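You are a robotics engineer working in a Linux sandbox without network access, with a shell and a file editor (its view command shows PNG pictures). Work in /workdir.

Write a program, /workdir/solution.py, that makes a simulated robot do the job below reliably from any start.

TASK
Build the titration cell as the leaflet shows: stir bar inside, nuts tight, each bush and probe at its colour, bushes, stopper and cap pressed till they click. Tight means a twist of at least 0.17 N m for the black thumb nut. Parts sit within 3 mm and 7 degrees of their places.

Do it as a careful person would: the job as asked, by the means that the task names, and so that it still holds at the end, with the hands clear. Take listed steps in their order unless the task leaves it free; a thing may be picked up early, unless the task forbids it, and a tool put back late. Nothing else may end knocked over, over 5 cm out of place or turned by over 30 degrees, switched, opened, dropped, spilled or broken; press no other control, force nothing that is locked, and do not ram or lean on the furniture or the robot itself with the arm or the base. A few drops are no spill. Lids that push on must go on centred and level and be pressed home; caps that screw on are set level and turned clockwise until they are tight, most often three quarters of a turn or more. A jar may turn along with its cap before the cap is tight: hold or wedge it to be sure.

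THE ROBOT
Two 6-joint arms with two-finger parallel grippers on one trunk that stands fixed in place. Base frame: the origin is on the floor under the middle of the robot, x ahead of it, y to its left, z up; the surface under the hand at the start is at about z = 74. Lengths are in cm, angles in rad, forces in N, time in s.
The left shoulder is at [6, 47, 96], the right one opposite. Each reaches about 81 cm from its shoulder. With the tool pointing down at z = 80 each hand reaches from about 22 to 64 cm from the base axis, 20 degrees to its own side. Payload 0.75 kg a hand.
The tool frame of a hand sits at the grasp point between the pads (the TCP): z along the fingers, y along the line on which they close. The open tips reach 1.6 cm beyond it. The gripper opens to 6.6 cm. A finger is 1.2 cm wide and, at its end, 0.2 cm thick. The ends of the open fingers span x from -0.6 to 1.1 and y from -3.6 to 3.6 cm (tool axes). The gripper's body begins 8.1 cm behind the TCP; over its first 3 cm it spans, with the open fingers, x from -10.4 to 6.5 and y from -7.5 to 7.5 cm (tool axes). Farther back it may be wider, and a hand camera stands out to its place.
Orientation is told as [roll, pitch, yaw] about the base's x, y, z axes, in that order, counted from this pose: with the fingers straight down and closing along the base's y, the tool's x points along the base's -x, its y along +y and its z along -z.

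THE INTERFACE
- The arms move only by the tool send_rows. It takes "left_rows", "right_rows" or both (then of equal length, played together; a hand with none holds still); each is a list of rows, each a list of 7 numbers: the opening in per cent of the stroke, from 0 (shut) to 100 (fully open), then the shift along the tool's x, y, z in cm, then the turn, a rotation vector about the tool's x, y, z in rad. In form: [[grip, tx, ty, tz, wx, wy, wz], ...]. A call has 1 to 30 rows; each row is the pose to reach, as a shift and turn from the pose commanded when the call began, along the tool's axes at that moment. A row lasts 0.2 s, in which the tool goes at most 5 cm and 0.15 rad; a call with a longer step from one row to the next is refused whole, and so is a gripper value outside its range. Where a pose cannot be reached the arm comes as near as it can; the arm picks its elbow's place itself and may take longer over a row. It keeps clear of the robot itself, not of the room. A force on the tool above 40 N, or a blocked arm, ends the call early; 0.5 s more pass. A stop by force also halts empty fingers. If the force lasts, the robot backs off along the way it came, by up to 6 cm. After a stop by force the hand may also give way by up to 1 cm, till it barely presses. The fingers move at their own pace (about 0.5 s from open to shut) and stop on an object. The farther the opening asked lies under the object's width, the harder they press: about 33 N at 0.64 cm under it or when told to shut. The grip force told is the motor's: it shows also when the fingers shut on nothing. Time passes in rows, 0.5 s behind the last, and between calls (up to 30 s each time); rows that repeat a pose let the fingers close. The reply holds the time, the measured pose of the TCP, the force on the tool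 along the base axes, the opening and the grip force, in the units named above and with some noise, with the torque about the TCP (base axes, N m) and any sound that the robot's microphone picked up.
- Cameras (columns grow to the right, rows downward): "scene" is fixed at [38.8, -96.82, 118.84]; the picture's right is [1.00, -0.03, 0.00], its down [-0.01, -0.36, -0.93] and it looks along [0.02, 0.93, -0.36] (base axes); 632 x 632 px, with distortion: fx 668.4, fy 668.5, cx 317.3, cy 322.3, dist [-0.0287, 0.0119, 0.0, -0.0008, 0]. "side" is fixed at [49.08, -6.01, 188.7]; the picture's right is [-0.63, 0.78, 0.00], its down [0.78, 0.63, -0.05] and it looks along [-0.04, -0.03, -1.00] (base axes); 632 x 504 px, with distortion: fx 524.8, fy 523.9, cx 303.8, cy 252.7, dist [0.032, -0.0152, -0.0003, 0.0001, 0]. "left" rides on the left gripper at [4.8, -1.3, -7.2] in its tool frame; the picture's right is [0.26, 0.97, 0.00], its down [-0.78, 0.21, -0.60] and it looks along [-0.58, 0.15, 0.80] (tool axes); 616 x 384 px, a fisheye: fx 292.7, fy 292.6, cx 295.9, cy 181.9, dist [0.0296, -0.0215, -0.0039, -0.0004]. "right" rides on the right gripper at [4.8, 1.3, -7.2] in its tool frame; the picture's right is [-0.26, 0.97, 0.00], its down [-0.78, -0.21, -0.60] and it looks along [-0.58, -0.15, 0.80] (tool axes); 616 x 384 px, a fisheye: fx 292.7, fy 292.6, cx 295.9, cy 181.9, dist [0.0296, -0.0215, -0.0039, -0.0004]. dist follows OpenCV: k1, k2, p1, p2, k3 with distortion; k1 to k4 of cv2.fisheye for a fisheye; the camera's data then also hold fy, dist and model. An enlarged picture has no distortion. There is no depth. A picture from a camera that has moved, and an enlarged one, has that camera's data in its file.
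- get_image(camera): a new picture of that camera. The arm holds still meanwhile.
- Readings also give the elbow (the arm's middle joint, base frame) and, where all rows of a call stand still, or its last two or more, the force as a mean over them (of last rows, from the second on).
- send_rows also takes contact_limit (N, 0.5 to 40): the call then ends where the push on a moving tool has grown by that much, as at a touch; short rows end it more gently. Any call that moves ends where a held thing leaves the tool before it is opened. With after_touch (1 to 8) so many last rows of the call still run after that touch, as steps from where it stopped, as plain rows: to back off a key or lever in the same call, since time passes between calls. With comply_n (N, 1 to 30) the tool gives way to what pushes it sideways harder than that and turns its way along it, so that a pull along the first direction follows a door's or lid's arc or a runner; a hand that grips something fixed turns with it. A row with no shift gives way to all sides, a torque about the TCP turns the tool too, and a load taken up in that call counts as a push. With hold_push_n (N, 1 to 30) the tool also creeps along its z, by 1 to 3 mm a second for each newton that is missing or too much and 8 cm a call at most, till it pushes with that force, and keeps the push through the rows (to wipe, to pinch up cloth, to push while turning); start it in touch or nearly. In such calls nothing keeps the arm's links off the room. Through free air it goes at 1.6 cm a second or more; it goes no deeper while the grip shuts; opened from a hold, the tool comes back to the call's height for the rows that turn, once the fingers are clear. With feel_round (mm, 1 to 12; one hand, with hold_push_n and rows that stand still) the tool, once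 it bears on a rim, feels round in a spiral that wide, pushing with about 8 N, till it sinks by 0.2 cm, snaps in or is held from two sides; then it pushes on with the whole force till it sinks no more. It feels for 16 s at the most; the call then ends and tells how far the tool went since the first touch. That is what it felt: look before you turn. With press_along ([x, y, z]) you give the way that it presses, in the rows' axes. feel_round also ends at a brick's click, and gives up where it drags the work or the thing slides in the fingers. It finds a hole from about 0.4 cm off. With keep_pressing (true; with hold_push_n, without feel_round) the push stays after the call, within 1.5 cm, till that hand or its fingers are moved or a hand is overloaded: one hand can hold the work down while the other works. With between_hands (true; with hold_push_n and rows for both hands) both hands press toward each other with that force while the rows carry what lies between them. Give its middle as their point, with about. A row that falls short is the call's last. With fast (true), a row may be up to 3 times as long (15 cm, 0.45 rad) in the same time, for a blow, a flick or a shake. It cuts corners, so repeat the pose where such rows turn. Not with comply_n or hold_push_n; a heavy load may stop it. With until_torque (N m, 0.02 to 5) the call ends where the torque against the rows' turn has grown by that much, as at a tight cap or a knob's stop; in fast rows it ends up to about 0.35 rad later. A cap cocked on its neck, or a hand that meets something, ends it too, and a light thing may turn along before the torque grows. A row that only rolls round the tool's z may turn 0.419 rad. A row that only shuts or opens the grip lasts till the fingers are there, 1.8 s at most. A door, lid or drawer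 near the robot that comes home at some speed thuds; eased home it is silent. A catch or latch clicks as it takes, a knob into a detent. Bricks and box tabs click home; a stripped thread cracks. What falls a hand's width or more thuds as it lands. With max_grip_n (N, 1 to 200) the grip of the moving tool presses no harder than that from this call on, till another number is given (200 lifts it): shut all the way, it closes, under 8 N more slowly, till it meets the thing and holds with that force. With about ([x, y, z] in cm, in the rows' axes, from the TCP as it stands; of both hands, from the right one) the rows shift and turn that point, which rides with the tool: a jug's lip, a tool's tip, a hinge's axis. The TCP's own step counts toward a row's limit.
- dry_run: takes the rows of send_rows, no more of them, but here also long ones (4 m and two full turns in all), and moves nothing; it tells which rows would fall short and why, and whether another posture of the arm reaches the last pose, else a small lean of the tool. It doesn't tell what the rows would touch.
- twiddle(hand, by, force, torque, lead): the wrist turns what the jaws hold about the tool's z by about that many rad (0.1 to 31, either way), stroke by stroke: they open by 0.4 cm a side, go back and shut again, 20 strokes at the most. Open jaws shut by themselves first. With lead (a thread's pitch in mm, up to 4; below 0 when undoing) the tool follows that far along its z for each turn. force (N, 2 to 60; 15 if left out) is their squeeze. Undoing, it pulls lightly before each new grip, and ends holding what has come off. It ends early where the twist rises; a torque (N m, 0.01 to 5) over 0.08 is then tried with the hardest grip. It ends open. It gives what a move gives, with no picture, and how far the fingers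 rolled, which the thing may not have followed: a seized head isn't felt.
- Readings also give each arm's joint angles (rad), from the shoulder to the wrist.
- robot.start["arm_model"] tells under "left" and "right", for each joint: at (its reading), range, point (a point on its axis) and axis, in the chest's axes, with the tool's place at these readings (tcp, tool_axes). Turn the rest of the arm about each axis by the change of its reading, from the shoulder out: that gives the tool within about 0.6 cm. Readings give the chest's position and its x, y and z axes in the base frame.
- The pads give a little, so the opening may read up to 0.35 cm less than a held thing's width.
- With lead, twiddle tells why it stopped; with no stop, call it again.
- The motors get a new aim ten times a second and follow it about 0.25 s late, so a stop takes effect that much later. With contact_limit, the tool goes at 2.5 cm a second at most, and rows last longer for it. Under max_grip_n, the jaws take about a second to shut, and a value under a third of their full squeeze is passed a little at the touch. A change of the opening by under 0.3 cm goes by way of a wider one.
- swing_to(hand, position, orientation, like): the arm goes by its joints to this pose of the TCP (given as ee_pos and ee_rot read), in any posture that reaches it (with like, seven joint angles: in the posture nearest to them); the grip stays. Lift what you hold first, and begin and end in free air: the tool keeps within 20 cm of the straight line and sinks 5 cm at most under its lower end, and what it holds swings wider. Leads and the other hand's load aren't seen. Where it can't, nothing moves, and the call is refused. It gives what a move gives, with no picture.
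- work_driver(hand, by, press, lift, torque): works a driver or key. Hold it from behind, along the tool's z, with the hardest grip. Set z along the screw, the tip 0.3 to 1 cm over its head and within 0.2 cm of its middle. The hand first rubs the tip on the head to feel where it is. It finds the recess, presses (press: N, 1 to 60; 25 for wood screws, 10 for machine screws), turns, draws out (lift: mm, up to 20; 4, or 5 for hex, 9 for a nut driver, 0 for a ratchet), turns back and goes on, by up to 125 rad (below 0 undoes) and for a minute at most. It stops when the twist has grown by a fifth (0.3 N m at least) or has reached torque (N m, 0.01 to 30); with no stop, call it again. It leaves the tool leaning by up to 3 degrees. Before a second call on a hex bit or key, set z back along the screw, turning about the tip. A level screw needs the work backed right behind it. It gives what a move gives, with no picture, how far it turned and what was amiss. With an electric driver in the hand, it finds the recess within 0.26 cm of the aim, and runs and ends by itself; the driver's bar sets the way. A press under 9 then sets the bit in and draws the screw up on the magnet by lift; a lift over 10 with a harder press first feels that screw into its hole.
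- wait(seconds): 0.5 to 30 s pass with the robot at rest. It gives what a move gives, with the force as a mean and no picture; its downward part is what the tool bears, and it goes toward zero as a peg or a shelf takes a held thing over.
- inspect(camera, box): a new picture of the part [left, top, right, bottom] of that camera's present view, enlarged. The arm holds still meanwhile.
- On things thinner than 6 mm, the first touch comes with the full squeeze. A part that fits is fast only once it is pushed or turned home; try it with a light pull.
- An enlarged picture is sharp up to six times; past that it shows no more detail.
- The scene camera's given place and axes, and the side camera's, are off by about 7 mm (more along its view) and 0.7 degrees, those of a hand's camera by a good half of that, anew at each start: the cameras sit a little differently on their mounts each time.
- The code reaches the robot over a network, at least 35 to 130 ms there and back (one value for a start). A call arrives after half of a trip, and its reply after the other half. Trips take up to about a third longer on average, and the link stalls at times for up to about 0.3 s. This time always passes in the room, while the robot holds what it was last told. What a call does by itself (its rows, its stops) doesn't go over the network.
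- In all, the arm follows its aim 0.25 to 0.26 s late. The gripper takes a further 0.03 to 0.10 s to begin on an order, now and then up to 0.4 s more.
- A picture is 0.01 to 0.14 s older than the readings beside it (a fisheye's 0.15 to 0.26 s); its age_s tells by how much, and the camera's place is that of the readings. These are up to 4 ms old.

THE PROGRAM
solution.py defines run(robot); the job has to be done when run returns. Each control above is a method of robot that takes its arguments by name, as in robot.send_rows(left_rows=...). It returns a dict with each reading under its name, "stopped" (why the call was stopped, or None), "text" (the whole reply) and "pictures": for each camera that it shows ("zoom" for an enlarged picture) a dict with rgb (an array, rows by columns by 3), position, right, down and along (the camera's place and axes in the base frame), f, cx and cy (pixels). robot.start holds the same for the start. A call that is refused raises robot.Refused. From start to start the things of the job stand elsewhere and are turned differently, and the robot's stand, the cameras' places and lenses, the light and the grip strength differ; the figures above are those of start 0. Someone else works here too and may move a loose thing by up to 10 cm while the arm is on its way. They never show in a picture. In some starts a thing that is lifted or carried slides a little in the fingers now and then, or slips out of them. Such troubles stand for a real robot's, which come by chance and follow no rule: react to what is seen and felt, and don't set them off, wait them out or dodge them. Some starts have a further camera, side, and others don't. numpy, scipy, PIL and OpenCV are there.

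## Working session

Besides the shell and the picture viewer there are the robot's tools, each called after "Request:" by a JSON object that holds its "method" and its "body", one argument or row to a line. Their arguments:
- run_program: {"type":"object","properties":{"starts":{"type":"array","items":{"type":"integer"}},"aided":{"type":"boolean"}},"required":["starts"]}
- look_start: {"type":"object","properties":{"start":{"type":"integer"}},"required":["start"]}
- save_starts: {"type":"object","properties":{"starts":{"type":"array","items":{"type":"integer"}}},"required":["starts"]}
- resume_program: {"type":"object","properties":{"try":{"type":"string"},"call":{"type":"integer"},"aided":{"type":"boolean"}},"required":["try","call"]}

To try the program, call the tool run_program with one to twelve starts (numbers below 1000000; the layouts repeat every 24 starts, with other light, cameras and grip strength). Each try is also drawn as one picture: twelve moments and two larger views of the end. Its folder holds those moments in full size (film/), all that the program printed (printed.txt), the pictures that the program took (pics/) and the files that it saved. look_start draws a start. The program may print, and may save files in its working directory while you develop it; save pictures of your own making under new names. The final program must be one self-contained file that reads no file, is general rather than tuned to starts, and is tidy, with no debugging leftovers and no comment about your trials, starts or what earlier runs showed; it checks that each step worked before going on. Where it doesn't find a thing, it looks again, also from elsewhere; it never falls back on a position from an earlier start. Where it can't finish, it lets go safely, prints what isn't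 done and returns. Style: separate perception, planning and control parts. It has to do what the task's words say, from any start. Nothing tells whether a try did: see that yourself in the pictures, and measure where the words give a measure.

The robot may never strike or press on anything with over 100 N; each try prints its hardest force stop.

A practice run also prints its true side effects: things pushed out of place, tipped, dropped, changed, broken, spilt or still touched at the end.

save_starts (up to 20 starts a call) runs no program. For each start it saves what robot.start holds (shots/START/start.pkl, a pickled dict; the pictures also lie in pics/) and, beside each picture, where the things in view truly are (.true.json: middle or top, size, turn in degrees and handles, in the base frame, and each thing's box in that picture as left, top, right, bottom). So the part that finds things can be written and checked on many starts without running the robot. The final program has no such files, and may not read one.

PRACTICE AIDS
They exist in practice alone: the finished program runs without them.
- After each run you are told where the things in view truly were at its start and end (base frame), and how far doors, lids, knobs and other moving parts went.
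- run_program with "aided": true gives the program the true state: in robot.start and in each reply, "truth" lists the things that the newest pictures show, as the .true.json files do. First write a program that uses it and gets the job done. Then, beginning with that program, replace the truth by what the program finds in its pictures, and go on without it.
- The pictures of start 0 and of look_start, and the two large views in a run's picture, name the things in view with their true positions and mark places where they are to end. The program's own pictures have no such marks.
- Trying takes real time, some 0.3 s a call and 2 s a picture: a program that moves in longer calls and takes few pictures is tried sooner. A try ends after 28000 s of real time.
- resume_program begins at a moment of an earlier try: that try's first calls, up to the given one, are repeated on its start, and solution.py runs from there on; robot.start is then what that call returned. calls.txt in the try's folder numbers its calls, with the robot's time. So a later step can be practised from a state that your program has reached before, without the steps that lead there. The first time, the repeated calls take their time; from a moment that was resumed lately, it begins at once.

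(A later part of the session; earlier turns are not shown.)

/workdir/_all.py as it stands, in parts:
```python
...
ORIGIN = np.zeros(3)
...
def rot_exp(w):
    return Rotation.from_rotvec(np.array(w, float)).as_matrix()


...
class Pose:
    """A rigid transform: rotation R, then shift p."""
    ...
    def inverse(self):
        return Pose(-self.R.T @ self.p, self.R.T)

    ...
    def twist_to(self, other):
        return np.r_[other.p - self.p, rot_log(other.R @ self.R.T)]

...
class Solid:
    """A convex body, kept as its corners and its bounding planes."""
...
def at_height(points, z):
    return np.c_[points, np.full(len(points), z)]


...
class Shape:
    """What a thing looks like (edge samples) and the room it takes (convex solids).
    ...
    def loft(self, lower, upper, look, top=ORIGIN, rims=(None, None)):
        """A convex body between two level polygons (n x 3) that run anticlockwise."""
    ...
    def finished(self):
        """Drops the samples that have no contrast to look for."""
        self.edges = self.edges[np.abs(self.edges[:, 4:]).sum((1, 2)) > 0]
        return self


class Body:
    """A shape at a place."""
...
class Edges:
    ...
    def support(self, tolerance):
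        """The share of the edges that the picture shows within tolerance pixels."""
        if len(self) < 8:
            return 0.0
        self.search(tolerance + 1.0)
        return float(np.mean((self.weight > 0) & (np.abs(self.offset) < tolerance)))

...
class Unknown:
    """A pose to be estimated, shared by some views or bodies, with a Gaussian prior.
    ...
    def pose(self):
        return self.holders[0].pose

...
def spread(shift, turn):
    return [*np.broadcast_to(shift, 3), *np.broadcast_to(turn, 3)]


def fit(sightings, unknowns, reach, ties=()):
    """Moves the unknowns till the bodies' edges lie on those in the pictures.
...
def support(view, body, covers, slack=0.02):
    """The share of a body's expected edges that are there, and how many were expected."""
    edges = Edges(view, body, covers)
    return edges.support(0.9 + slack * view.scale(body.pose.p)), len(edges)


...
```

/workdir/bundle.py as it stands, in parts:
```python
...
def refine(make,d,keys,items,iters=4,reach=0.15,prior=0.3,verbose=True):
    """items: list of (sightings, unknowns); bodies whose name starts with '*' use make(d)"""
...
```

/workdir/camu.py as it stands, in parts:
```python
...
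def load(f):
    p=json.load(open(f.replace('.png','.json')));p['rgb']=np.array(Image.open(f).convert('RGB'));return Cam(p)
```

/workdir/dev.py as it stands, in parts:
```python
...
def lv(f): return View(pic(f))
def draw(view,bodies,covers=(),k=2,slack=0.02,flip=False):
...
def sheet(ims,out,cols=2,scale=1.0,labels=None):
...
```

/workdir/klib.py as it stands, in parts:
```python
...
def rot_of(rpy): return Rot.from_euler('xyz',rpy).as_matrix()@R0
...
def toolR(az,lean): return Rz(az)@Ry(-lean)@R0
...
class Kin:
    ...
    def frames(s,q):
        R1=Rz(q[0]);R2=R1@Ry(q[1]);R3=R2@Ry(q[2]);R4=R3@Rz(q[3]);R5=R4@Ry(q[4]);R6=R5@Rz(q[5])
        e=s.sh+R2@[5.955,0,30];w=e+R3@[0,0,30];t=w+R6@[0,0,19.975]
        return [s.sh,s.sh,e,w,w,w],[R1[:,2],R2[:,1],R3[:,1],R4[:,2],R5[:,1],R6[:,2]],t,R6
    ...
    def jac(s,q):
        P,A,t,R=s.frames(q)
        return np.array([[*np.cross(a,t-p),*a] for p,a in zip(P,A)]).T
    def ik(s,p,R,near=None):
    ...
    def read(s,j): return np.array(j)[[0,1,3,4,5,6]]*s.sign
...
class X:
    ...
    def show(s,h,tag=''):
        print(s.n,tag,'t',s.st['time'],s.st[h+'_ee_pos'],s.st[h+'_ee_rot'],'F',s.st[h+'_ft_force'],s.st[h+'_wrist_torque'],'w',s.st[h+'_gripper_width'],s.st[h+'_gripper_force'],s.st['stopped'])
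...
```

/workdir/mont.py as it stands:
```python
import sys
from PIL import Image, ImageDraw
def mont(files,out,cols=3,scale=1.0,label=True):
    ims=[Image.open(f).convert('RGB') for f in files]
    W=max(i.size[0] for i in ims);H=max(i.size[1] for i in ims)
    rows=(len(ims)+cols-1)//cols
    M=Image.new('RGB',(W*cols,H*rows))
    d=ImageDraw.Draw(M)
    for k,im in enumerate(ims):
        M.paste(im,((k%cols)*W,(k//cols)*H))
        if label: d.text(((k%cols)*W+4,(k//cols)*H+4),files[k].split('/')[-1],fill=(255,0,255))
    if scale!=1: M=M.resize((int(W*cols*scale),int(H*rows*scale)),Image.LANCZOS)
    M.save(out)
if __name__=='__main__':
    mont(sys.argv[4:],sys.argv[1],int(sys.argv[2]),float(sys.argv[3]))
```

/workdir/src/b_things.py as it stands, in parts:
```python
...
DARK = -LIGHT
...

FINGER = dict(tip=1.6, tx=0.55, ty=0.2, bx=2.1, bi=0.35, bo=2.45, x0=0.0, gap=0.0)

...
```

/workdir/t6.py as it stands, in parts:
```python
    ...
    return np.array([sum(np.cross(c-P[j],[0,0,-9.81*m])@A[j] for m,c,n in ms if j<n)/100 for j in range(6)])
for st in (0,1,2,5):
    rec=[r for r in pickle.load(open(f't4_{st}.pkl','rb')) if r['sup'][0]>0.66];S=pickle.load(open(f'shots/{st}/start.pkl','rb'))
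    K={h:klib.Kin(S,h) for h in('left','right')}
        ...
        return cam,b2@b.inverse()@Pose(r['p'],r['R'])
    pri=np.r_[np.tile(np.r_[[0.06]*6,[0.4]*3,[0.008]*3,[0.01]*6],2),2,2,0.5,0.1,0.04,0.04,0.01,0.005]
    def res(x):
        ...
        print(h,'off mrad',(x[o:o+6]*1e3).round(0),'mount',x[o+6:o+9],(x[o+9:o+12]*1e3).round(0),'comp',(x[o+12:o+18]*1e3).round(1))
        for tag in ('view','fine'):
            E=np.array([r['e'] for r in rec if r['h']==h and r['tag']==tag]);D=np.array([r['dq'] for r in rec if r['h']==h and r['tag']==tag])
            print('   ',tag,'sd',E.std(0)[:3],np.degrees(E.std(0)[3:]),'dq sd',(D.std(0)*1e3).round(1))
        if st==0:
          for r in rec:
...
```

```bash
cd /workdir; cat > an2.py <<'EOF'
from klib import *
import sys
np.set_printoptions(precision=1,suppress=True,linewidth=220)
L=pickle.load(open(sys.argv[1]+'/log.pkl','rb'));S=pickle.load(open(f'shots/0/start.pkl','rb'));h='right';K=Kin(S,h)
q0=K.ik(np.array([50,-8,100.]),toolR(0.72,0.65));print((q0*57.3))
for n,tag,s,cmd,pics in L[2:]:
    qr=K.read(s[h+'_joint angles']);p=np.array(s[h+'_ee_pos']);q=K.ik(p,rot_of(s[h+'_ee_rot']),qr);qc=K.ik(*cmd[h],q)
    F=np.r_[s[h+'_ft_force'],np.array(s[h+'_wrist_torque'])*100];tau=K.jac(q).T@F/100
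    if n<54: print(n,tag,'c',((qc-q0)*1e3).round().astype(int),'q',((q-q0)*1e3),'c-q',((qc-q)*1e3).round().astype(int),'F',F[:3])
    else: print(n,tag,'p',p.round(2).tolist(),'cp',cmd[h][0]-p,'c-q',((qc-q)*1e3).round().astype(int),'F',F[:3],'tau',tau,s['stopped'] and s['text'].split('\n')[-1])
EOF
python an2.py runs/008_start0
```

```text
[41.6 23.  77.4 -0.3 42.4  0.6]
3 swing c [0 0 0 0 0 0] q [-2.   4.1 15.4 -0.2  3.5  7.5] c-q [  2  -4 -15   0  -3  -7] F [-9.1 -7.7 -0.6]
4 wait c [0 0 0 0 0 0] q [-0.2  5.9 11.8 -3.9  2.4 10.9] c-q [  0  -6 -12   4  -2 -11] F [-5.7 -5.8  0.1]
5 ramp c [1 5 4 3 2 2] q [ 0.1  9.4 11.8 -2.3  5.8  8.3] c-q [ 1 -5 -8  5 -3 -6] F [-5.1 -4.7  0.8]
6 ramp c [3 9 7 5 5 5] q [-0.3 14.  13.1  1.5  4.8  7.8] c-q [ 3 -5 -6  4  0 -3] F [-3.7 -2.9  1.5]
7 ramp c [ 4 13 10  7  8  7] q [ 3.6 18.  17.  -0.5  3.  14.1] c-q [ 1 -4 -6  8  5 -7] F [1.5 0.6 4. ]
8 ramp c [ 6 18 14 10 10 10] q [ 5.4 23.4 18.8  0.5 12.7 17.5] c-q [ 1 -5 -5  9 -3 -8] F [-3.1 -4.5  1.1]
9 ramp c [ 7 23 18 12 12 12] q [ 7.6 26.7 19.9  3.2 13.2 19.1] c-q [ 0 -4 -2  9 -1 -7] F [-0.2 -0.2  3.5]
10 ramp c [ 9 27 21 15 15 15] q [ 7.2 31.1 22.6 14.1 12.7 18.5] c-q [ 2 -4 -2  1  2 -3] F [-0.3  0.1  3.5]
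11 ramp c [11 31 25 18 17 18] q [ 7.  38.6 24.6 18.2 22.2 12.4] c-q [ 4 -7  0 -1 -5  5] F [-3.7 -2.7  1.7]
12 ramp c [12 36 28 20 20 20] q [ 7.4 39.7 31.3 17.3 21.4 16.1] c-q [ 5 -4 -3  3 -1  4] F [1.3 0.2 4.2]
13 wait c [12 36 28 20 20 20] q [ 8.  41.5 31.1 17.  21.8 16.9] c-q [ 4 -5 -3  3 -2  3] F [-0.1 -0.4  3.6]
14 wait c [12 36 28 20 20 20] q [ 8.1 41.3 32.8 17.7 22.3 15.6] c-q [ 4 -5 -5  2 -2  4] F [ 0.  -0.5  2.3]
15 ramp c [11 31 25 18 17 18] q [ 8.4 41.5 33.2 17.4 19.6 17.7] c-q [  2 -10  -9   0  -2   0] F [1.2 0.  1.4]
16 ramp c [ 9 27 21 15 15 15] q [ 8.8 41.6 33.3 10.6 17.6 20.4] c-q [  0 -15 -12   4  -3  -5] F [-1.7 -1.  -0.4]
17 ramp c [ 7 23 18 12 12 12] q [ 8.7 42.1 31.2 16.  16.4  8.7] c-q [ -1 -20 -14  -4  -4   4] F [-5.7 -4.1 -4.4]
18 ramp c [ 6 18 14 10 10 10] q [ 8.2 41.7 24.1 11.9 15.   7.8] c-q [ -2 -24 -10  -2  -5   2] F [-3.3 -4.3 -4.3]
19 ramp c [ 4 13 10  7  8  7] q [ 8.  41.8 17.8 10.  16.2  4.7] c-q [ -4 -28  -7  -3  -9   3] F [ 1.3  0.8 -3.1]
20 ramp c [3 9 7 5 5 5] q [ 4.  41.2 17.7  9.2  8.   4.3] c-q [ -1 -32 -11  -4  -3   1] F [ 3.1  1.6 -3.2]
21 ramp c [1 5 4 3 2 2] q [ 4.1 41.7 12.9  2.6  7.3  6.6] c-q [ -3 -37  -9   0  -5  -4] F [ 4.6  4.7 -4.1]
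22 ramp c [0 0 0 0 0 0] q [ 4.  37.6  9.8  1.4  7.5  4.2] c-q [ -4 -38 -10  -1  -8  -4] F [ 4.7  4.7 -5. ]
23 ramp c [-1 -4 -4 -2 -2 -2] q [ 3.9 31.   7.5 -5.2  2.5  2.3] c-q [ -5 -36 -11   3  -5  -5] F [ 6.9  6.3 -3.4]
24 ramp c [-3 -9 -7 -5 -5 -5] q [ 2.6 28.5  6.8 -8.4 -0.2  2. ] c-q [ -6 -37 -14   3  -5  -7] F [ 1.   2.2 -6.7]
25 ramp c [ -4 -13 -10  -8  -8  -7] q [-1.  20.4  3.8 -4.2 -6.2 -6.4] c-q [ -3 -34 -14  -3  -1  -1] F [ 6.3  6.1 -3.5]
26 ramp c [ -6 -18 -14 -10 -10 -10] q [ -4.5  19.5  -0.1  -5.7  -4.5 -12.2] c-q [ -2 -37 -14  -4  -5   2] F [ 0.9  1.  -7. ]
27 ramp c [ -7 -22 -18 -13 -12 -12] q [ -7.   12.9  -3.4  -5.3  -6.8 -19.2] c-q [ -1 -35 -14  -7  -6   7] F [ 4.8  4.1 -3.5]
28 ramp c [ -9 -27 -21 -15 -15 -15] q [ -6.9   9.8  -5.4 -15.   -8.8 -18.9] c-q [ -2 -37 -16   0  -6   4] F [ 1.9  1.6 -5.9]
29 ramp c [-10 -32 -24 -18 -18 -18] q [ -7.1   2.4  -9.  -16.4 -10.9 -18.5] c-q [ -3 -34 -15  -1  -7   1] F [ 1.5  2.  -5.7]
30 ramp c [-12 -36 -28 -20 -20 -20] q [ -8.3  -2.6 -13.3 -21.6 -18.8 -18.2] c-q [ -4 -33 -15   2  -1  -2] F [ 4.5  5.7 -3.2]
31 wait c [-12 -36 -28 -20 -20 -20] q [ -9.3  -3.3 -16.1 -22.2 -17.5 -20.8] c-q [ -3 -33 -12   2  -3   1] F [ 5.4  4.4 -3.6]
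32 wait c [-12 -36 -28 -20 -20 -20] q [ -9.1  -5.4 -15.3 -22.3 -18.1 -20.5] c-q [ -3 -31 -13   2  -2   0] F [ 4.1  4.7 -4.1]
33 ramp c [ -6 -18 -14 -10 -10 -10] q [ -8.4  -5.3 -15.7 -17.4  -6.2  -7.7] c-q [  2 -13   2   7  -4  -2] F [3.6 3.6 2.4]
34 wait c [ -6 -18 -14 -10 -10 -10] q [ -8.8  -5.2 -14.1 -14.   -6.  -10.6] c-q [  3 -13   0   4  -4   1] F [3.8 3.6 1.8]
35 wait c [ -6 -18 -14 -10 -10 -10] q [ -9.1  -4.9 -13.2 -11.7  -6.1 -11.8] c-q [  3 -13  -1   2  -4   2] F [2.4 2.  1.3]
36 away c [18 54 42 30 30 30] q [24.9 67.2 19.5 23.8 45.6 38.1] c-q [ -7 -13  22   6 -16  -8] F [0.  0.1 3.7]
37 dither c [0 0 0 0 0 0] q [-1.8 26.3  1.6  3.2  4.1 -7.8] c-q [  2 -26  -2  -3  -4   8] F [5.3 5.  0.6]
38 away c [-18 -54 -42 -30 -30 -30] q [-18.1 -26.6 -15.2 -25.3 -32.8 -32. ] c-q [  0 -27 -27  -5   3   2] F [ 4.9  3.5 -3.5]
39 dither c [0 0 0 0 0 0] q [ 5.5 26.1  1.5 -8.3  6.5  7.4] c-q [ -5 -26  -1   8  -7  -7] F [ 1.8  2.1 -1. ]
40 away c [18 54 42 30 30 30] q [19.1 56.3 53.7 22.  23.5 36.8] c-q [ -1  -2 -12   8   7  -7] F [-2.7 -2.2  1.2]
41 dither c [0 0 0 0 0 0] q [-1.6 19.2  8.8  2.1  3.9 -0.3] c-q [  2 -19  -9  -2  -4   0] F [-3.9 -4.5 -1.5]
42 away c [-18 -54 -42 -30 -30 -30] q [-12.6 -19.3 -29.4 -35.7 -21.8 -19. ] c-q [ -5 -35 -13   6  -8 -11] F [ 2.2  0.5 -5.3]
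43 dither c [0 0 0 0 0 0] q [ 3.  17.9  7.2  6.8  8.9 -4. ] c-q [ -3 -18  -7  -7  -9   4] F [-6.9 -4.9 -1.5]
44 away c [18 54 42 30 30 30] q [25.2 58.1 44.4 20.9 29.2 33.3] c-q [-7 -4 -2  9  1 -3] F [0.8 0.6 4.4]
45 back c [0 0 0 0 0 0] q [ 7.6 34.9 18.  -6.6  4.2 12.2] c-q [ -8 -35 -18   7  -4 -12] F [ 1.9  1.8 -4. ]
46 away c [-18 -54 -42 -30 -30 -30] q [-16.9  -8.9 -43.4 -32.3 -16.4 -26.5] c-q [ -1 -45   1   2 -14  -4] F [ 2.1  1.7 -3.9]
47 back c [0 0 0 0 0 0] q [-1.  15.8 -9.9 -4.   4.1  1.3] c-q [  1 -16  10   4  -4  -1] F [-2.8 -3.   1.9]
48 away c [18 54 42 30 30 30] q [22.9 72.6 22.9 19.4 41.8 42.3] c-q [ -5 -19  19  11 -12 -12] F [-2.7 -2.7  2. ]
49 back c [0 0 0 0 0 0] q [ 3.3 38.9  7.8  1.4 10.4  2.8] c-q [ -3 -39  -8  -1 -10  -3] F [ 1.4  0.6 -5.8]
50 away c [-18 -54 -42 -30 -30 -30] q [-22.2 -17.9 -25.  -25.2 -29.8 -32.3] c-q [  4 -36 -17  -5   0   2] F [ 5.6  3.7 -4. ]
51 back c [0 0 0 0 0 0] q [-2.7  4.3  7.8  0.7 -2.1 -1. ] c-q [ 3 -4 -8 -1  2  1] F [-2.  -1.2  1.6]
52 swing c [-464 -467 1052  -14 -435   20] q [-458.7 -446.9 1054.1  -14.9 -435.1   26.1] c-q [ -6 -20  -2   1   0  -6] F [10.2  1.9 -3.4]
53 rows c [-464 -199 1114  249 -765 -242] q [-463.1 -200.9 1108.   -31.2 -754.1   39.3] c-q [  -1    2    6  280  -11 -281] F [1.4 1.7 5. ]
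54 rows p [39.64, -37.88, 75.81] cp [ 0.4 -0.1 -2.8] c-q [  -7  121  -18  -28 -119   20] F [ 0.1  0.5 -6.1] tau [ 0.2  1.8  0.7 -0.1  0.2 -0.1] stopped in row 10 (right hand): the force on the tool changed by as much as was asked; the commanded pose now lies on the row's line, as far along as the tool got
55 still p [39.62, -37.89, 75.81] cp [0. 0. 0.] c-q [  2   1   0  19  -3 -13] F [-0.2  1.4 -4.9] tau [0.4 1.4 0.5 0.  0.1 0.1] None
56 up p [39.67, -38.1, 78.67] cp [-0.   0.2  0.1] c-q [  10   -5    4  132   -8 -122] F [ 5.6  3.4 -9.5] tau [ 0.6  2.  -1.   0.1 -0.5  0.1] None
57 swing p [39.43, -38.29, 79.91] cp [0.2 0.2 0.8] c-q [   6  -23    1  799   -1 -796] F [ 6.8  2.9 -9. ] tau [ 0.4  1.7 -1.4 -0.1 -0.6 -0.1] None
58 down p [39.62, -38.11, 80.06] cp [0.1 0.  0.1] c-q [  1  -3   2  22  -5 -27] F [ 1.8 -0.9  4.7] tau [-0.5 -1.6 -1.5  0.1 -0.5  0.1] None
59 down p [39.64, -38.02, 79.61] cp [ 0.  -0.1  0.1] c-q [ -3  -2   4 -65  -7  58] F [ 2.8 -1.   4.3] tau [-0.6 -1.7 -1.8  0.1 -0.7  0.1] None
60 down p [39.62, -37.98, 79.1] cp [ 0.1 -0.1  0.1] c-q [  -7   -2    5 -123  -10  116] F [ 1.7 -0.9  4.7] tau [-0.5 -1.6 -1.4  0.1 -0.5  0.1] None
61 down p [39.64, -37.95, 78.58] cp [ 0.  -0.1  0.1] c-q [ -7  -3   4 -69  -6  64] F [1.9 1.3 4.3] tau [ 0.2 -1.7 -1.7  0.1 -0.5  0.1] None
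62 down p [39.61, -38.02, 78.11] cp [ 0.1 -0.1  0.1] c-q [ -5  -1   3 -50  -7  45] F [ 2.6 -0.4  5.4] tau [-0.3 -2.1 -2.  -0.1 -0.7 -0.1] None
63 down p [39.51, -38.04, 77.5] cp [ 0.2 -0.1  0.2] c-q [ -5  -4   0 -34  -4  30] F [ 0.4 -0.4  4.9] tau [-0.2 -1.5 -0.8  0.  -0.2  0. ] None
64 down p [39.47, -38.07, 76.99] cp [ 0.2 -0.   0.2] c-q [ -4  -3   0 -28  -6  24] F [-0.9 -2.   5.5] tau [-0.5 -1.4 -0.2 -0.  -0.  -0.1] None
65 down p [39.41, -38.08, 76.56] cp [ 0.3 -0.   0.1] c-q [ -5   1  -1 -27 -13  24] F [-2.   1.   6.1] tau [ 0.4 -1.5 -0.1  0.1  0.   0.1] None
66 down p [39.44, -38.09, 76.08] cp [ 0.2 -0.   0.1] c-q [ -4   0  -3 -16  -6  15] F [0.2 0.9 5.6] tau [ 0.2 -1.8 -1.   0.  -0.3  0.1] None
67 down p [39.43, -38.13, 75.78] cp [ 0.2  0.  -0.1] c-q [ -2   9  -4  -9 -13  10] F [-7.9 -2.  22.1] tau [ 0.1 -5.5  0.2 -0.1 -0.1 -0.1] None
68 down p [39.48, -38.22, 75.8] cp [ 0.2  0.1 -0.6] c-q [ -1  28 -11 -27 -16   1] F [-4.  -1.  17.2] tau [-0.  -5.  -1.1  0.  -0.8 -0. ] stopped in row 1 (right hand): the force on the tool passed its limit at 45 N (the readings are from after the stop); the commanded pose is now the measured one
69 down p [39.49, -38.17, 75.78] cp [ 0.2  0.1 -1.1] c-q [  0  47 -15  -8 -27  10] F [-13.   -4.1  27.8] tau [-0.2 -6.3  1.8 -0.   0.3 -0.1] None
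70 down p [39.46, -38.18, 75.81] cp [ 0.2  0.1 -1.6] c-q [ -2  69 -20 -23 -44  23] F [-6.2 -1.9  3.8] tau [-0.  -0.2  2.1 -0.1  0.6 -0.1] stopped in row 1 (right hand): the force on the tool passed its limit at 47 N (the readings are from after the stop); the commanded pose is now the measured one
71 down p [39.48, -38.15, 75.79] cp [ 0.2  0.  -2.1] c-q [ -2  89 -23 -23 -57  22] F [-11.3  -4.6  24.5] tau [-0.5 -5.5  1.7  0.   0.3 -0. ] None
72 press p [39.46, -38.14, 75.78] cp [-0.  -0.  -2.3] c-q [ -2  89 -28 -15 -35  16] F [-12.7  -3.1  25. ] tau [-0.1 -5.8  1.6  0.2 -0.   0.2] None
73 press p [39.45, -38.14, 75.78] cp [-0.2 -0.1 -2.4] c-q [ -2  92 -25 -16 -34  15] F [-8.8 -1.7 25.5] tau [ 0.1 -6.5 -0.1  0.1 -0.5  0.1] None
74 press p [39.46, -38.14, 75.78] cp [-0.4 -0.1 -2.6] c-q [ -4  95 -23 -28 -29  27] F [-13.4  -5.5  26.8] tau [-0.6 -6.4  1.7 -0.  -0.2 -0.1] None
75 press p [39.46, -38.16, 75.78] cp [-0.6 -0.2 -2.8] c-q [  0  98 -22  -5 -23   5] F [-11.1  -3.   29. ] tau [ 0.1 -7.7 -0.  -0.1 -0.9 -0.1] None
76 press p [39.46, -38.17, 75.77] cp [-0.9 -0.2 -2.9] c-q [  2 100 -20   9 -21  -6] F [-10.3  -1.6  29.1] tau [ 0.2 -8.1 -0.7  0.1 -1.1  0.1] None
77 press p [39.47, -38.16, 75.77] cp [-1.1 -0.3 -3.1] c-q [ -2 103 -17 -21 -20  22] F [-8.3 -3.3 29.9] tau [-0.3 -8.6 -1.5 -0.  -1.5 -0.1] None
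78 press p [39.48, -38.18, 75.77] cp [-1.3 -0.3 -3.2] c-q [ -1 106 -14 -16 -17  17] F [-9.4 -3.6 34.8] tau [ -0.3 -10.1  -1.9  -0.1  -1.8  -0.1] None
79 press p [39.49, -38.19, 75.77] cp [-1.5 -0.4 -3.4] c-q [  0 109 -10 -19 -20  20] F [-7.6 -3.  33.9] tau [ -0.4 -10.2  -2.6   0.1  -2.    0. ] None
80 press p [39.49, -38.18, 75.77] cp [-2.  -0.5 -3.7] c-q [  1 115  -7  -7 -10   9] F [-2.9 -0.9 36.6] tau [ -0.1 -12.   -5.3   0.1  -2.9   0.1] None
81 press p [39.49, -38.17, 75.77] cp [-1.5 -0.4 -3.4] c-q [ -2 109 -10 -28 -21  29] F [-2.4 -1.5 33. ] tau [ -0.2 -10.5  -4.4  -0.1  -2.3  -0.1] None
82 press p [39.48, -38.15, 75.78] cp [-1.1 -0.3 -3.1] c-q [ -1 104 -13 -17 -29  18] F [-5.2 -2.5 32.5] tau [-0.3 -9.6 -2.9 -0.1 -1.7 -0.1] None
83 press p [39.48, -38.16, 75.78] cp [-0.7 -0.2 -2.8] c-q [ -3  99 -16 -29 -40  29] F [-7.4 -2.8 28.2] tau [-0.3 -8.  -1.4  0.  -1.2 -0. ] None
84 press p [39.46, -38.16, 75.79] cp [-0.2 -0.  -2.4] c-q [  0  94 -22  -2 -45   4] F [-9.4 -1.7 22.4] tau [ 0.1 -5.8  0.3  0.1 -0.4  0.1] None
85 press p [39.47, -38.14, 75.79] cp [ 0.2  0.  -2.1] c-q [ -2  88 -25 -17 -52  18] F [-9.2 -2.7 24.1] tau [ 0.  -5.9  0.5 -0.1 -0.2 -0.1] None
86 up p [39.24, -38.25, 79.88] cp [ 0.4  0.1 -1.2] c-q [  1  56 -11 -86 -51  87] F [ 4.3  2.4 -8.2] tau [ 0.4  1.9 -0.4  0.  -0.1  0. ] None
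```

```bash
cd /workdir; python - <<'EOF'
s=open('t6.py').read()
s=s.replace("for st in (0,1,2,5):","M={}\nfor st in (0,1,2,5):").replace("[0.01]*6),2)","[float(sys.argv[1])]*6),2)").replace("2,2,0.5,0.1,","2,2,0.2,0.1,")
s=s.replace("        for tag in ('view','fine'):","        M[st,h]=x[o:o+18]\n        for tag in ('view',):").replace("if st==0:","if st==-1:")
s+="pickle.dump(M,open('mounts.pkl','wb'))\n"
open('t6.py','w').write(s)
s=open('src/b_things.py').read()
a=s.index("FINGER = dict")
s=s[:a]+'''FINGER = dict(tip=1.6, tx=0.52, txm=0.52, ty=0.13, bx=2.03, bxm=2.03, bi=0.375, bim=0.375, bo=2.25, gap=0.0)


def finger_shape(d=FINGER, side=1):
    """A finger on one side, shut, in tool axes."""
    shape = Shape(0.12)
    base = np.array([[d['bx'], d['bo']], [-d['bxm'], d['bo']], [-d['bxm'], d['bim']], [d['bx'], d['bi']]])
    tip = np.array([[d['tx'], d['ty']], [-d['txm'], d['ty']], [-d['txm'], 0], [d['tx'], 0]])
    base, tip = (((c + [0, d['gap']]) * [1, side])[::side] for c in (base, tip))
    shape.loft(at_height(base, -3.3), at_height(tip, d['tip']), DARK, rims=(ORIGIN, None))
    shape.edges = shape.edges[shape.edges[:, 0, 2] > -1.8]
    shape.solids.append(Solid([(sx * x, y * side, z) for sx in (-1, 1) for y in (0.4, 2.7)
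                               for x, z in ((2.1, -3.3), (2.9, -4.6), (2.9, -5.6), (2.2, -8.1))]))
    return shape.finished()


def hand_shape(d=FINGER, width=6.6):
    shape = Shape(0.12)
    for side in (1, -1):
        finger = finger_shape(d, side)
        finger.edges[:, 0, 1] += side * width / 2
        shape.edges = np.concatenate([shape.edges, finger.edges])
        shape.solids += [Solid(s.corners + [0, side * width / 2, 0]) for s in finger.solids]
    return shape
'''
open('src/b_things.py','w').write(s)
EOF
export OMP_NUM_THREADS=1; python t6.py 0.0001
cat > t7.py <<'EOF'
from bundle import *
R0=np.diag([-1.,1,-1])
def toolpose(s,h): return Pose(s[h+'_ee_pos'],Rotation.from_euler('xyz',s[h+'_ee_rot']).as_matrix()@R0)
M=pickle.load(open('mounts.pkl','rb'));items=[];show=[];sh=hand_shape()
for st in (0,1,2,5):
    rec=pickle.load(open(f't4_{st}.pkl','rb'))
    for h in ('left','right'):
        for r in [r for r in rec if r['h']==h and r['tag']=='view'][1::5]:
            v=lv(r['f']);T=toolpose(r['s'],h);m=M[st,h]
            v.pose=T.inverse()@v.told@Pose(m[6:9],rot_exp(m[9:12]));b=Body('*f',sh,Pose())
            u=Unknown(v,spread(0.03,[0.001,0.001,0.002]));items.append(([(v,b,[])],[u]));show.append((v,b,u))
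d=refine(hand_shape,FINGER,['tip','tx','txm','ty','bx','bxm','bi','bo','gap'],items,6,reach=0.3,prior=0.2)
for v,b,u in show[::3]:
    w=Unknown(v,spread(0.4,0.007),prior=u.prior);fit([(v,b,[])],[w],0.2)
    print(v.pose.p-u.prior.p,np.degrees(u.prior.twist_to(v.pose)[3:]),support(v,b,[]))
sheet([draw(v,[b],[],k=2.5)[100:700,300:1200] for v,b,u in show[::6]],'v/a.png',2)
EOF
python t7.py
```

```text
start 0 cell [ 0.76  0.26 -0.12] -0.3 lid [0.   0.01 0.   0.  ]
left off mrad [ 10.  -2.   2. -27.  -5. -21.] mount [-0.22  0.18 -0.1 ] [-8. -5. -3.] comp [-0.  -0.1 -0.9 -0.6 -0.8 -0. ]
    view sd [0.04 0.03 0.04] [0.1  0.12 0.1 ] dq sd [1.4 1.4 3.3 2.8 3.3 3.6]
right off mrad [-30. -15.   5.  76.   1.  43.] mount [-0.15 -0.44 -1.01] [-5.  4.  4.] comp [ 0.   0.6  1.8  0.  -0.5 -0. ]
    view sd [0.03 0.03 0.03] [0.05 0.08 0.12] dq sd [1.  1.6 3.4 2.5 3.3 4.2]
start 1 cell [ 0.5  -0.01  0.01] 0.0 lid [-0.    0.01 -0.    0.  ]
left off mrad [ -4.   4.  -2.  14.   1. -16.] mount [0.26 0.65 0.08] [-2.  4.  2.] comp [ 0.  -0.2 -0.2 -1.6 -0.9  0. ]
    view sd [0.03 0.04 0.01] [0.07 0.07 0.11] dq sd [1.1 1.6 3.2 4.6 2.8 5.7]
right off mrad [-12.  -2.  -6.  40.   0. -48.] mount [0.51 0.2  0.17] [-4. -3. -5.] comp [-0.   0.1  1.5  0.1 -0.8 -0. ]
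    view sd [0.03 0.03 0.02] [0.05 0.07 0.08] dq sd [0.9 1.2 2.4 2.3 2.5 2.8]
start 2 cell [-0.87  0.28 -0.07] -0.2 lid [ 0.02 -0.01  0.    0.  ]
left off mrad [  2. -15.  17. -18. -17.  15.] mount [ 0.24 -0.4   0.13] [3. 1. 1.] comp [-0.   0.8 -2.2  2.4 -3.2 -0. ]
    view sd [0.03 0.05 0.05] [0.07 0.09 0.11] dq sd [0.9 2.9 5.8 2.7 3.6 3.3]
right off mrad [  8.  13. -10. -21.   1.  18.] mount [ 0.32  0.02 -0.4 ] [-3.  1.  0.] comp [ 0.  -0.1 -0.6 -0.5 -0.3 -0. ]
    view sd [0.04 0.04 0.03] [0.07 0.05 0.08] dq sd [1.2 1.5 3.1 2.4 2.8 3. ]
start 5 cell [-0.54 -0.41  0.04] -0.1 lid [-0.01  0.04 -0.    0.  ]
left off mrad [  7.  12.  -6.  -9.  40. -74.] mount [0.09 0.04 0.49] [1. 3. 1.] comp [-0.   0.3 -4.4 -4.6  0.4  0. ]
    view sd [0.04 0.05 0.04] [0.07 0.07 0.11] dq sd [1.1 2.2 4.3 1.7 3.2 1.8]
right off mrad [ -9. -23.   1.  36. -27.  53.] mount [ 0.06 -0.16 -0.48] [-3.  3.  3.] comp [ 0.   0.5  4.4 -1.7 -0.9 -0. ]
    view sd [0.05 0.04 0.05] [0.06 0.04 0.1 ] dq sd [0.8 2.  4.7 2.7 3.2 3.7]
{'tip': np.float64(1.72), 'tx': np.float64(0.608), 'txm': np.float64(0.404), 'ty': np.float64(0.478), 'bx': np.float64(1.946), 'bxm': np.float64(2.005), 'bi': np.float64(0.375), 'bo': np.float64(2.415), 'gap': np.float64(0.061)} med 4.11 sd [0.07 0.04 0.05 0.15 0.05 0.07 0.2  0.16 0.02]
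{'tip': np.float64(1.635), 'tx': np.float64(0.871), 'txm': np.float64(0.111), 'ty': np.float64(0.226), 'bx': np.float64(1.803), 'bxm': np.float64(1.665), 'bi': np.float64(0.375), 'bo': np.float64(2.545), 'gap': np.float64(0.004)} med 0.19 sd [0.04 0.02 0.03 0.02 0.03 0.03 0.2  0.07 0.02]
[-0.06  0.13 -0.09] [ 0.09 -0.05  0.26] (0.9930555555555556, 144)
[-0.05  0.02 -0.09] [-0.04  0.01 -0.15] (0.9861111111111112, 144)
[0.06 0.1  0.04] [ 0.2  -0.16 -0.27] (1.0, 144)
[-0.05 -0.    0.05] [-0.44  0.03 -0.33] (1.0, 144)
[-0.12 -0.01 -0.05] [0.15 0.   0.04] (0.9930555555555556, 144)
[ 0.01 -0.07  0.13] [-0.6  -0.    0.14] (1.0, 144)
[ 0.25 -0.04  0.03] [ 0.32 -0.19 -0.33] (0.9930555555555556, 144)
[-0.06 -0.16 -0.11] [-0.27  0.13  0.17] (0.3541666666666667, 144)
```

View /workdir/v/a.png

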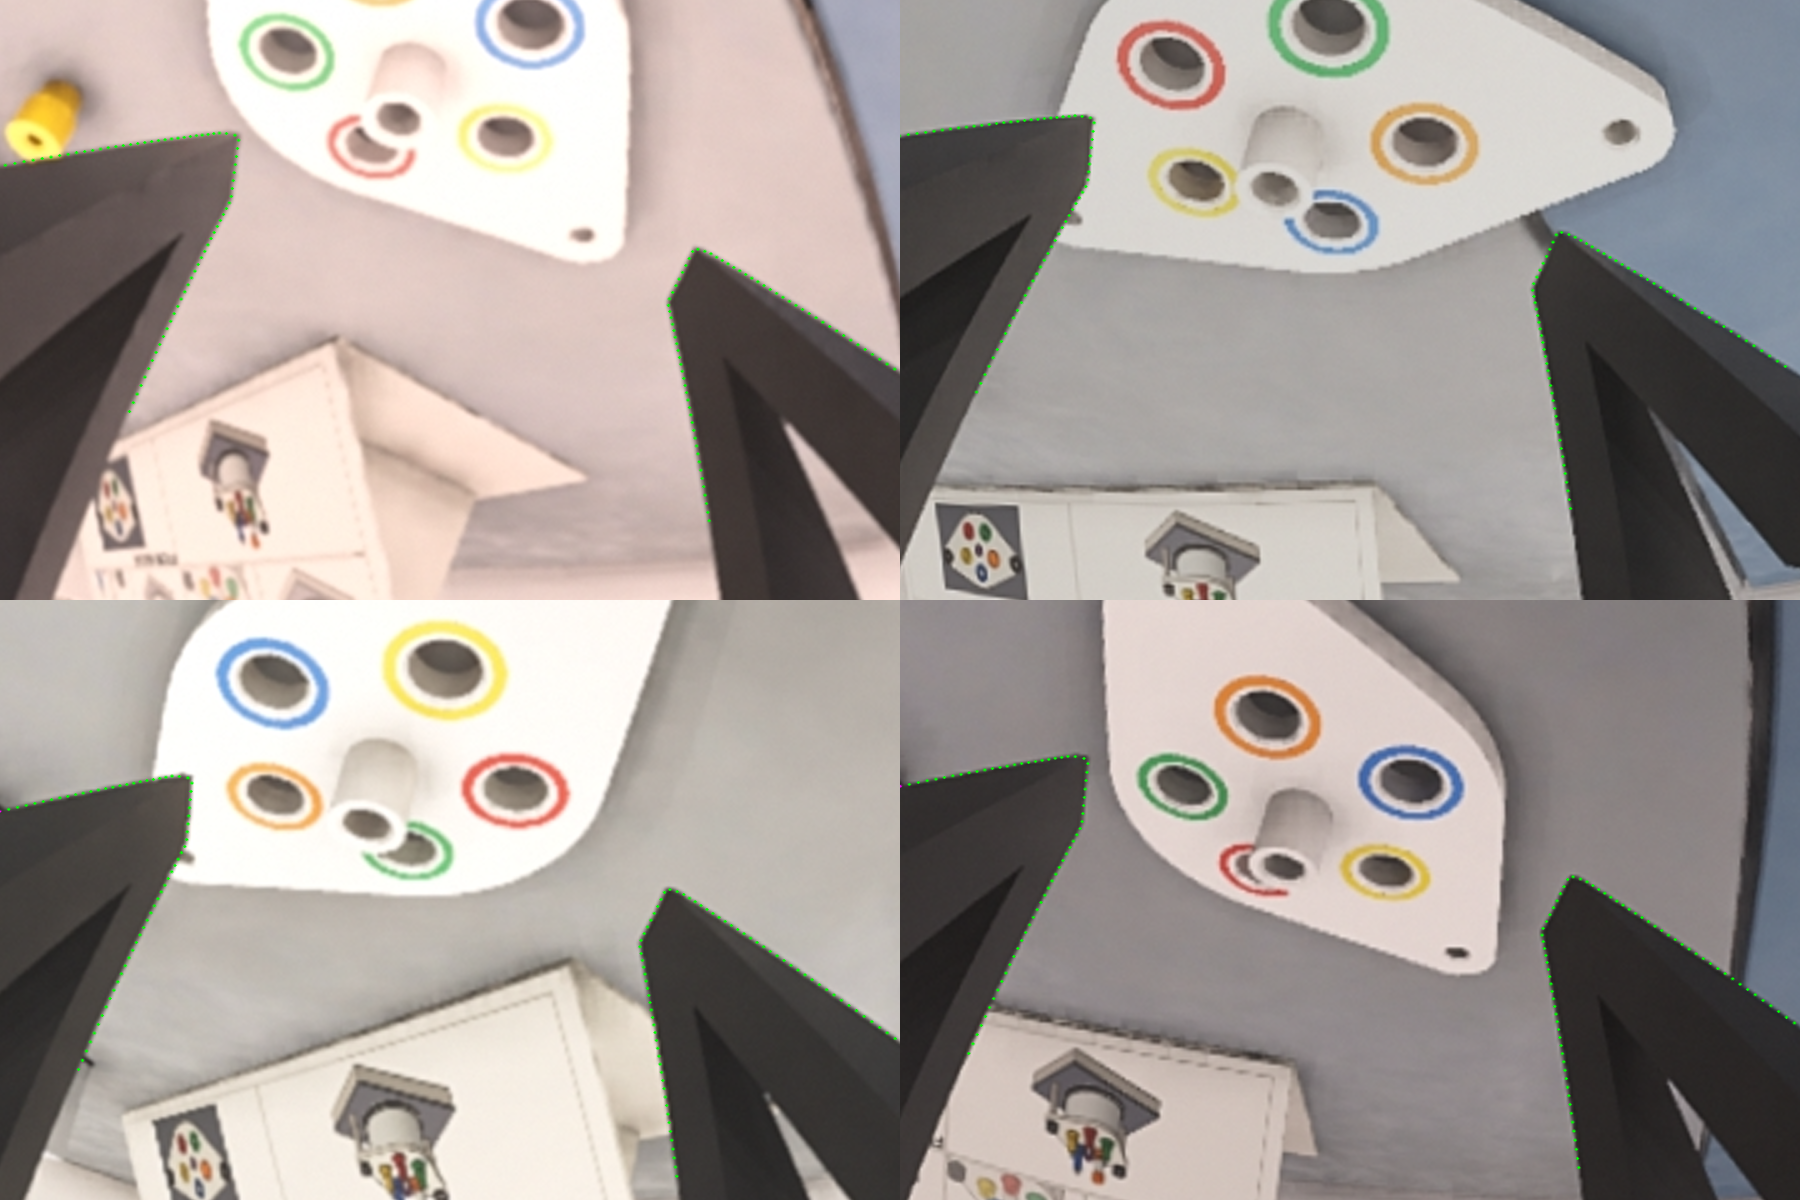

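```bash
cd /workdir; sed -i 's/\[0.01\]\*6\],2)/[float(sys.argv[1])]*6],2)/' t6.py; export OMP_NUM_THREADS=1; python t6.py 0.00001 | grep -v "^start" | cut -c1-120 | paste - - | sed 's/comp.*view//' ; cat > an3.py <<'EOF'
from klib import *
np.set_printoptions(precision=1,suppress=True,linewidth=220)
def grav(K,q):
    P,A,t,R=K.frames(q);e,w=P[2],P[3]
    ms=[(0.8,(P[1]+e)/2,2),(0.6,(e+w)/2,4),(0.9,w+R[:,2]*6.5+R[:,0]*-0.5,6)]
    return np.array([sum(np.cross(c-P[j],[0,0,-9.81*m])@A[j] for m,c,n in ms if j<n)/100 for j in range(6)])
D=[]
for st in (0,1,2,5):
    L=pickle.load(open(f'runs/006_start{st}/log.pkl','rb'));S=pickle.load(open(f'shots/{st}/start.pkl','rb'))
    for h in ('left','right'):
        K=Kin(S,h)
        for i,(n,tag,s,cmd,pics) in enumerate(L):
            if tag=='swing' and i>1 and not np.allclose(cmd[h][0],L[i-1][3][h][0]):
                qq=lambda s:K.ik(np.array(s[h+'_ee_pos']),rot_of(s[h+'_ee_rot']),K.read(s[h+'_joint angles']))
                q=qq(s);q0=qq(L[i-1][2]);qc=K.ik(*cmd[h],q)
                if abs(q[4])>0.3: D.append((st,h=='left',*(q-q0),*(qc-q),*grav(K,q)))
D=np.array(D)
for j in range(6):
    for sg in (1,-1):
        m=D[:,2+j]*sg>0.04;g=D[m,14+j];y=D[m,8+j]*1e3
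        A=np.c_[np.ones(len(g)),g];c=np.linalg.lstsq(A,y,rcond=None)[0];r=y-A@c
        print(j,sg,m.sum(),'g %.1f..%.1f'%(g.min(),g.max()),'mean %.1f'%y.mean(),c,'res %.1f'%r.std(),'per arm',np.array([r[(D[m,0]==s)&(D[m,1]==l)].mean() for s in (0,1,2,5) for l in (0,1)]))
import glob
C=[];
for f in glob.glob('shots/*/start.pkl'):
    S=pickle.load(open(f,'rb'));C.append([*S['chest position'],np.abs(np.array(S['chest axes'])-np.eye(3)).max()*1e3,*S['arm_model']['left']['point'][1],*S['arm_model']['right']['point'][1],*S['left_ee_pos'],*S['right_ee_pos']])
print(np.min(C,0).round(2).tolist(),np.max(C,0).round(2).tolist())
EOF
python an3.py
cat > an4.py <<'EOF'
from dev import *
import collections
H=collections.defaultdict(list)
for d in sorted(glob.glob('shots/*')):
    for cam in ('left','right','scene'):
        v=lv(f'{d}/pics/000_{cam}.png');T=json.load(open(f'{d}/pics/000_{cam}.true.json'))['things']
        rgb=v.rgb;mx=rgb.max(-1);mn=rgb.min(-1);m=(mn>90)&(mx<235)&((mx-mn)<0.25*mx)
        grey=np.median(rgb[m]/rgb[m].mean(-1,keepdims=True),0);H['grey'].append([*grey*100])
        hsv=cv2.cvtColor((rgb/grey/255).astype(np.float32),cv2.COLOR_RGB2HSV)
        for t in T:
            l,u,r,b=t['box'];p=hsv[max(u,0):b,max(l,0):r].reshape(-1,3);p=p[p[:,2]>0.2]
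            if len(p)<60: continue
            top=p[np.argsort(-p[:,1])[:len(p)//4]];hue=(top[:,0]+40)%360-40
            if np.median(top[:,1])>0.25: H[t['name']].append([np.median(hue),100*np.median(top[:,1]),100*np.median(top[:,2])])
for k,x in sorted(H.items()): x=np.array(x);print(k,len(x),np.percentile(x,[3,50,97],axis=0).T.round().astype(int).tolist())
EOF
python an4.py
```

```text
left off mrad [ 10.  -3.  -1. -27.  -5. -21.] mount [-0.22  0.17 -0.1 ] [-8. -5. -3.]  sd [0.04 0.04 0.04] [0.11 0.13 0.1 ] dq sd [1.5 1.4 3.2 2.9 3.3 3.5]
right off mrad [-30.  -9.  10.  76.   1.  43.] mount [-0.15 -0.42 -1.  ] [-6.  4.  5.]  sd [0.03 0.03 0.05] [0.05 0.07 0.12] dq sd [0.9 1.5 3.6 2.6 3.2 4.2]
left off mrad [ -4.   2.  -3.  14.   1. -16.] mount [0.26 0.64 0.08] [-2.  4.  2.]  sd [0.03 0.04 0.02] [0.07 0.07 0.11] dq sd [1.1 1.7 3.4 4.6 3.  5.7]
right off mrad [-12.  -1.  -1.  40.  -0. -48.] mount [0.51 0.2  0.18] [-4. -3. -5.]  sd [0.03 0.03 0.02] [0.04 0.07 0.08] dq sd [0.9 1.1 2.5 2.3 2.5 2.8]
left off mrad [  2.  -9.  10. -18. -19.  15.] mount [ 0.23 -0.39  0.13] [3. 1. 1.]  sd [0.04 0.05 0.06] [0.09 0.11 0.1 ] dq sd [0.8 2.8 5.9 2.8 3.6 3.3]
right off mrad [  8.  11. -12. -21.   1.  18.] mount [ 0.32  0.02 -0.4 ] [-3.  1.  0.]  sd [0.04 0.03 0.03] [0.08 0.05 0.08] dq sd [1.2 1.5 3.  2.4 2.8 3. ]
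left off mrad [  7.  14. -21.  -8.  40. -74.] mount [0.08 0.05 0.5 ] [0. 2. 0.]  sd [0.05 0.05 0.05] [0.08 0.08 0.11] dq sd [1.1 2.3 4.5 1.9 3.4 1.7]
right off mrad [ -8. -19.  18.  36. -27.  54.] mount [ 0.06 -0.15 -0.48] [-3.  3.  3.]  sd [0.04 0.04 0.07] [0.05 0.04 0.1 ] dq sd [0.8 1.9 4.7 2.8 3.2 3.8]
0 1 62 g 0.0..0.0 mean 0.6 [0.6 0. ] res 2.1 per arm [ 1.5 -0.3  1.4 -1.8 -0.1 -0.1 -0.5 -0.1]
0 -1 66 g 0.0..0.0 mean -0.7 [-0.7  0. ] res 1.9 per arm [-2.4  0.2 -0.5  1.1 -0.7  1.2  0.5  0.6]
1 1 57 g 7.4..9.1 mean -6.5 [-2.  -0.5] res 2.8 per arm [ 0.4  0.8 -1.1  0.4 -0.3  0.4 -0.9  0.7]
1 -1 58 g 3.4..8.9 mean -34.9 [-2.8 -4.6] res 1.5 per arm [-0.5 -0.   0.4 -0.  -0.1  1.1  0.2 -0.9]
2 1 76 g 2.8..3.9 mean 0.6 [12.6 -3.4] res 2.7 per arm [-0.3  0.2  0.1 -0.6  1.3 -0.8  0.  -0. ]
2 -1 57 g 3.2..3.9 mean -17.6 [-8.2 -2.5] res 5.7 per arm [ 0.1 -0.7  0.7  0.1  0.1 -0.5  0.2 -0.2]
3 1 66 g -0.3..0.1 mean 6.9 [  4.8 -25.1] res 4.0 per arm [-0.4 -2.3  2.7 -1.9  0.1  3.5 -0.5 -0.7]
3 -1 64 g -0.2..0.3 mean -6.0 [ -4.7 -12.8] res 3.4 per arm [ 0.9  0.6  0.9 -0.  -0.4 -0.2  0.2 -3. ]
4 1 54 g -0.0..0.4 mean 4.5 [  6.7 -14. ] res 4.8 per arm [-1.6 -0.2 -1.2  1.2 -1.   2.6 -0.2  1.5]
4 -1 76 g -0.0..0.4 mean -6.4 [-6.4  0.2] res 3.6 per arm [ 0.4  0.9  1.1  0.4 -1.1 -0.5 -0.4 -0.3]
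5 1 64 g -0.0..0.0 mean 4.9 [   4.7 -262.7] res 4.0 per arm [-1.9 -0.6 -1.7  2.2 -1.4  0.7  0.3  3.2]
5 -1 76 g -0.0..0.0 mean -5.7 [   -5.4 -1672.2] res 4.4 per arm [ 0.8  1.2 -2.6  1.  -0.4 -1.3  0.3  1.1]
[-0.02, -0.03, 95.97, 0.0, 6.0, 47.0, 0.0, 6.0, -47.0, 0.0, 27.37, -2.19, 100.28, 27.88, -75.96, 100.44] [0.01, 0.03, 96.02, 0.4, 6.0, 47.0, 0.0, 6.0, -47.0, 0.0, 35.26, 12.99, 107.87, 41.73, -10.01, 113.58]Traceback (most recent call last):
  File "/workdir/an4.py", line 11, in <module>
    l,u,r,b=t['box'];p=hsv[max(u,0):b,max(l,0):r].reshape(-1,3);p=p[p[:,2]>0.2]
            ~^^^^^^^
KeyError: 'box'
```

```bash
cd /workdir; sed -i "s/            l,u,r,b=t\['box'\]/            if 'box' not in t: continue\n            l,u,r,b=t['box']/" an4.py; python an4.py; python mont.py v/a.png 3 0.8 runs/004_start0/pics/{016,020,022,027}_right.png shots/{7,13}/pics/000_right.png  shots/{7,13,20}/pics/000_left.png
```

```text
black thumb nut 2 [[50, 51, 51], [34, 41, 47], [61, 75, 90]]
blue electrode 67 [[213, 220, 224], [51, 65, 68], [42, 67, 82]]
blue port bush 79 [[218, 221, 224], [52, 62, 72], [34, 50, 70]]
cell lid 1 [[208, 208, 208], [28, 28, 28], [59, 59, 59]]
green gas frit 65 [[131, 134, 222], [33, 52, 57], [31, 48, 66]]
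green port bush 86 [[132, 134, 136], [44, 53, 59], [29, 45, 59]]
grey 96 [[96, 101, 107], [98, 100, 101], [94, 99, 104]]
orange drying tube 69 [[17, 21, 219], [27, 33, 59], [37, 58, 73]]
orange drying tube cap 92 [[20, 30, 34], [60, 70, 75], [49, 87, 102]]
orange port bush 85 [[17, 23, 26], [59, 70, 78], [40, 56, 73]]
purple stopper 80 [[288, 294, 297], [26, 31, 35], [26, 50, 65]]
red dosing tip 68 [[1, 2, 23], [64, 67, 71], [45, 67, 81]]
red port bush 88 [[1, 2, 3], [57, 66, 71], [37, 69, 88]]
yellow port bush 85 [[41, 48, 52], [43, 65, 78], [42, 62, 90]]
yellow temperature probe 68 [[41, 48, 52], [64, 73, 76], [51, 76, 88]]
```

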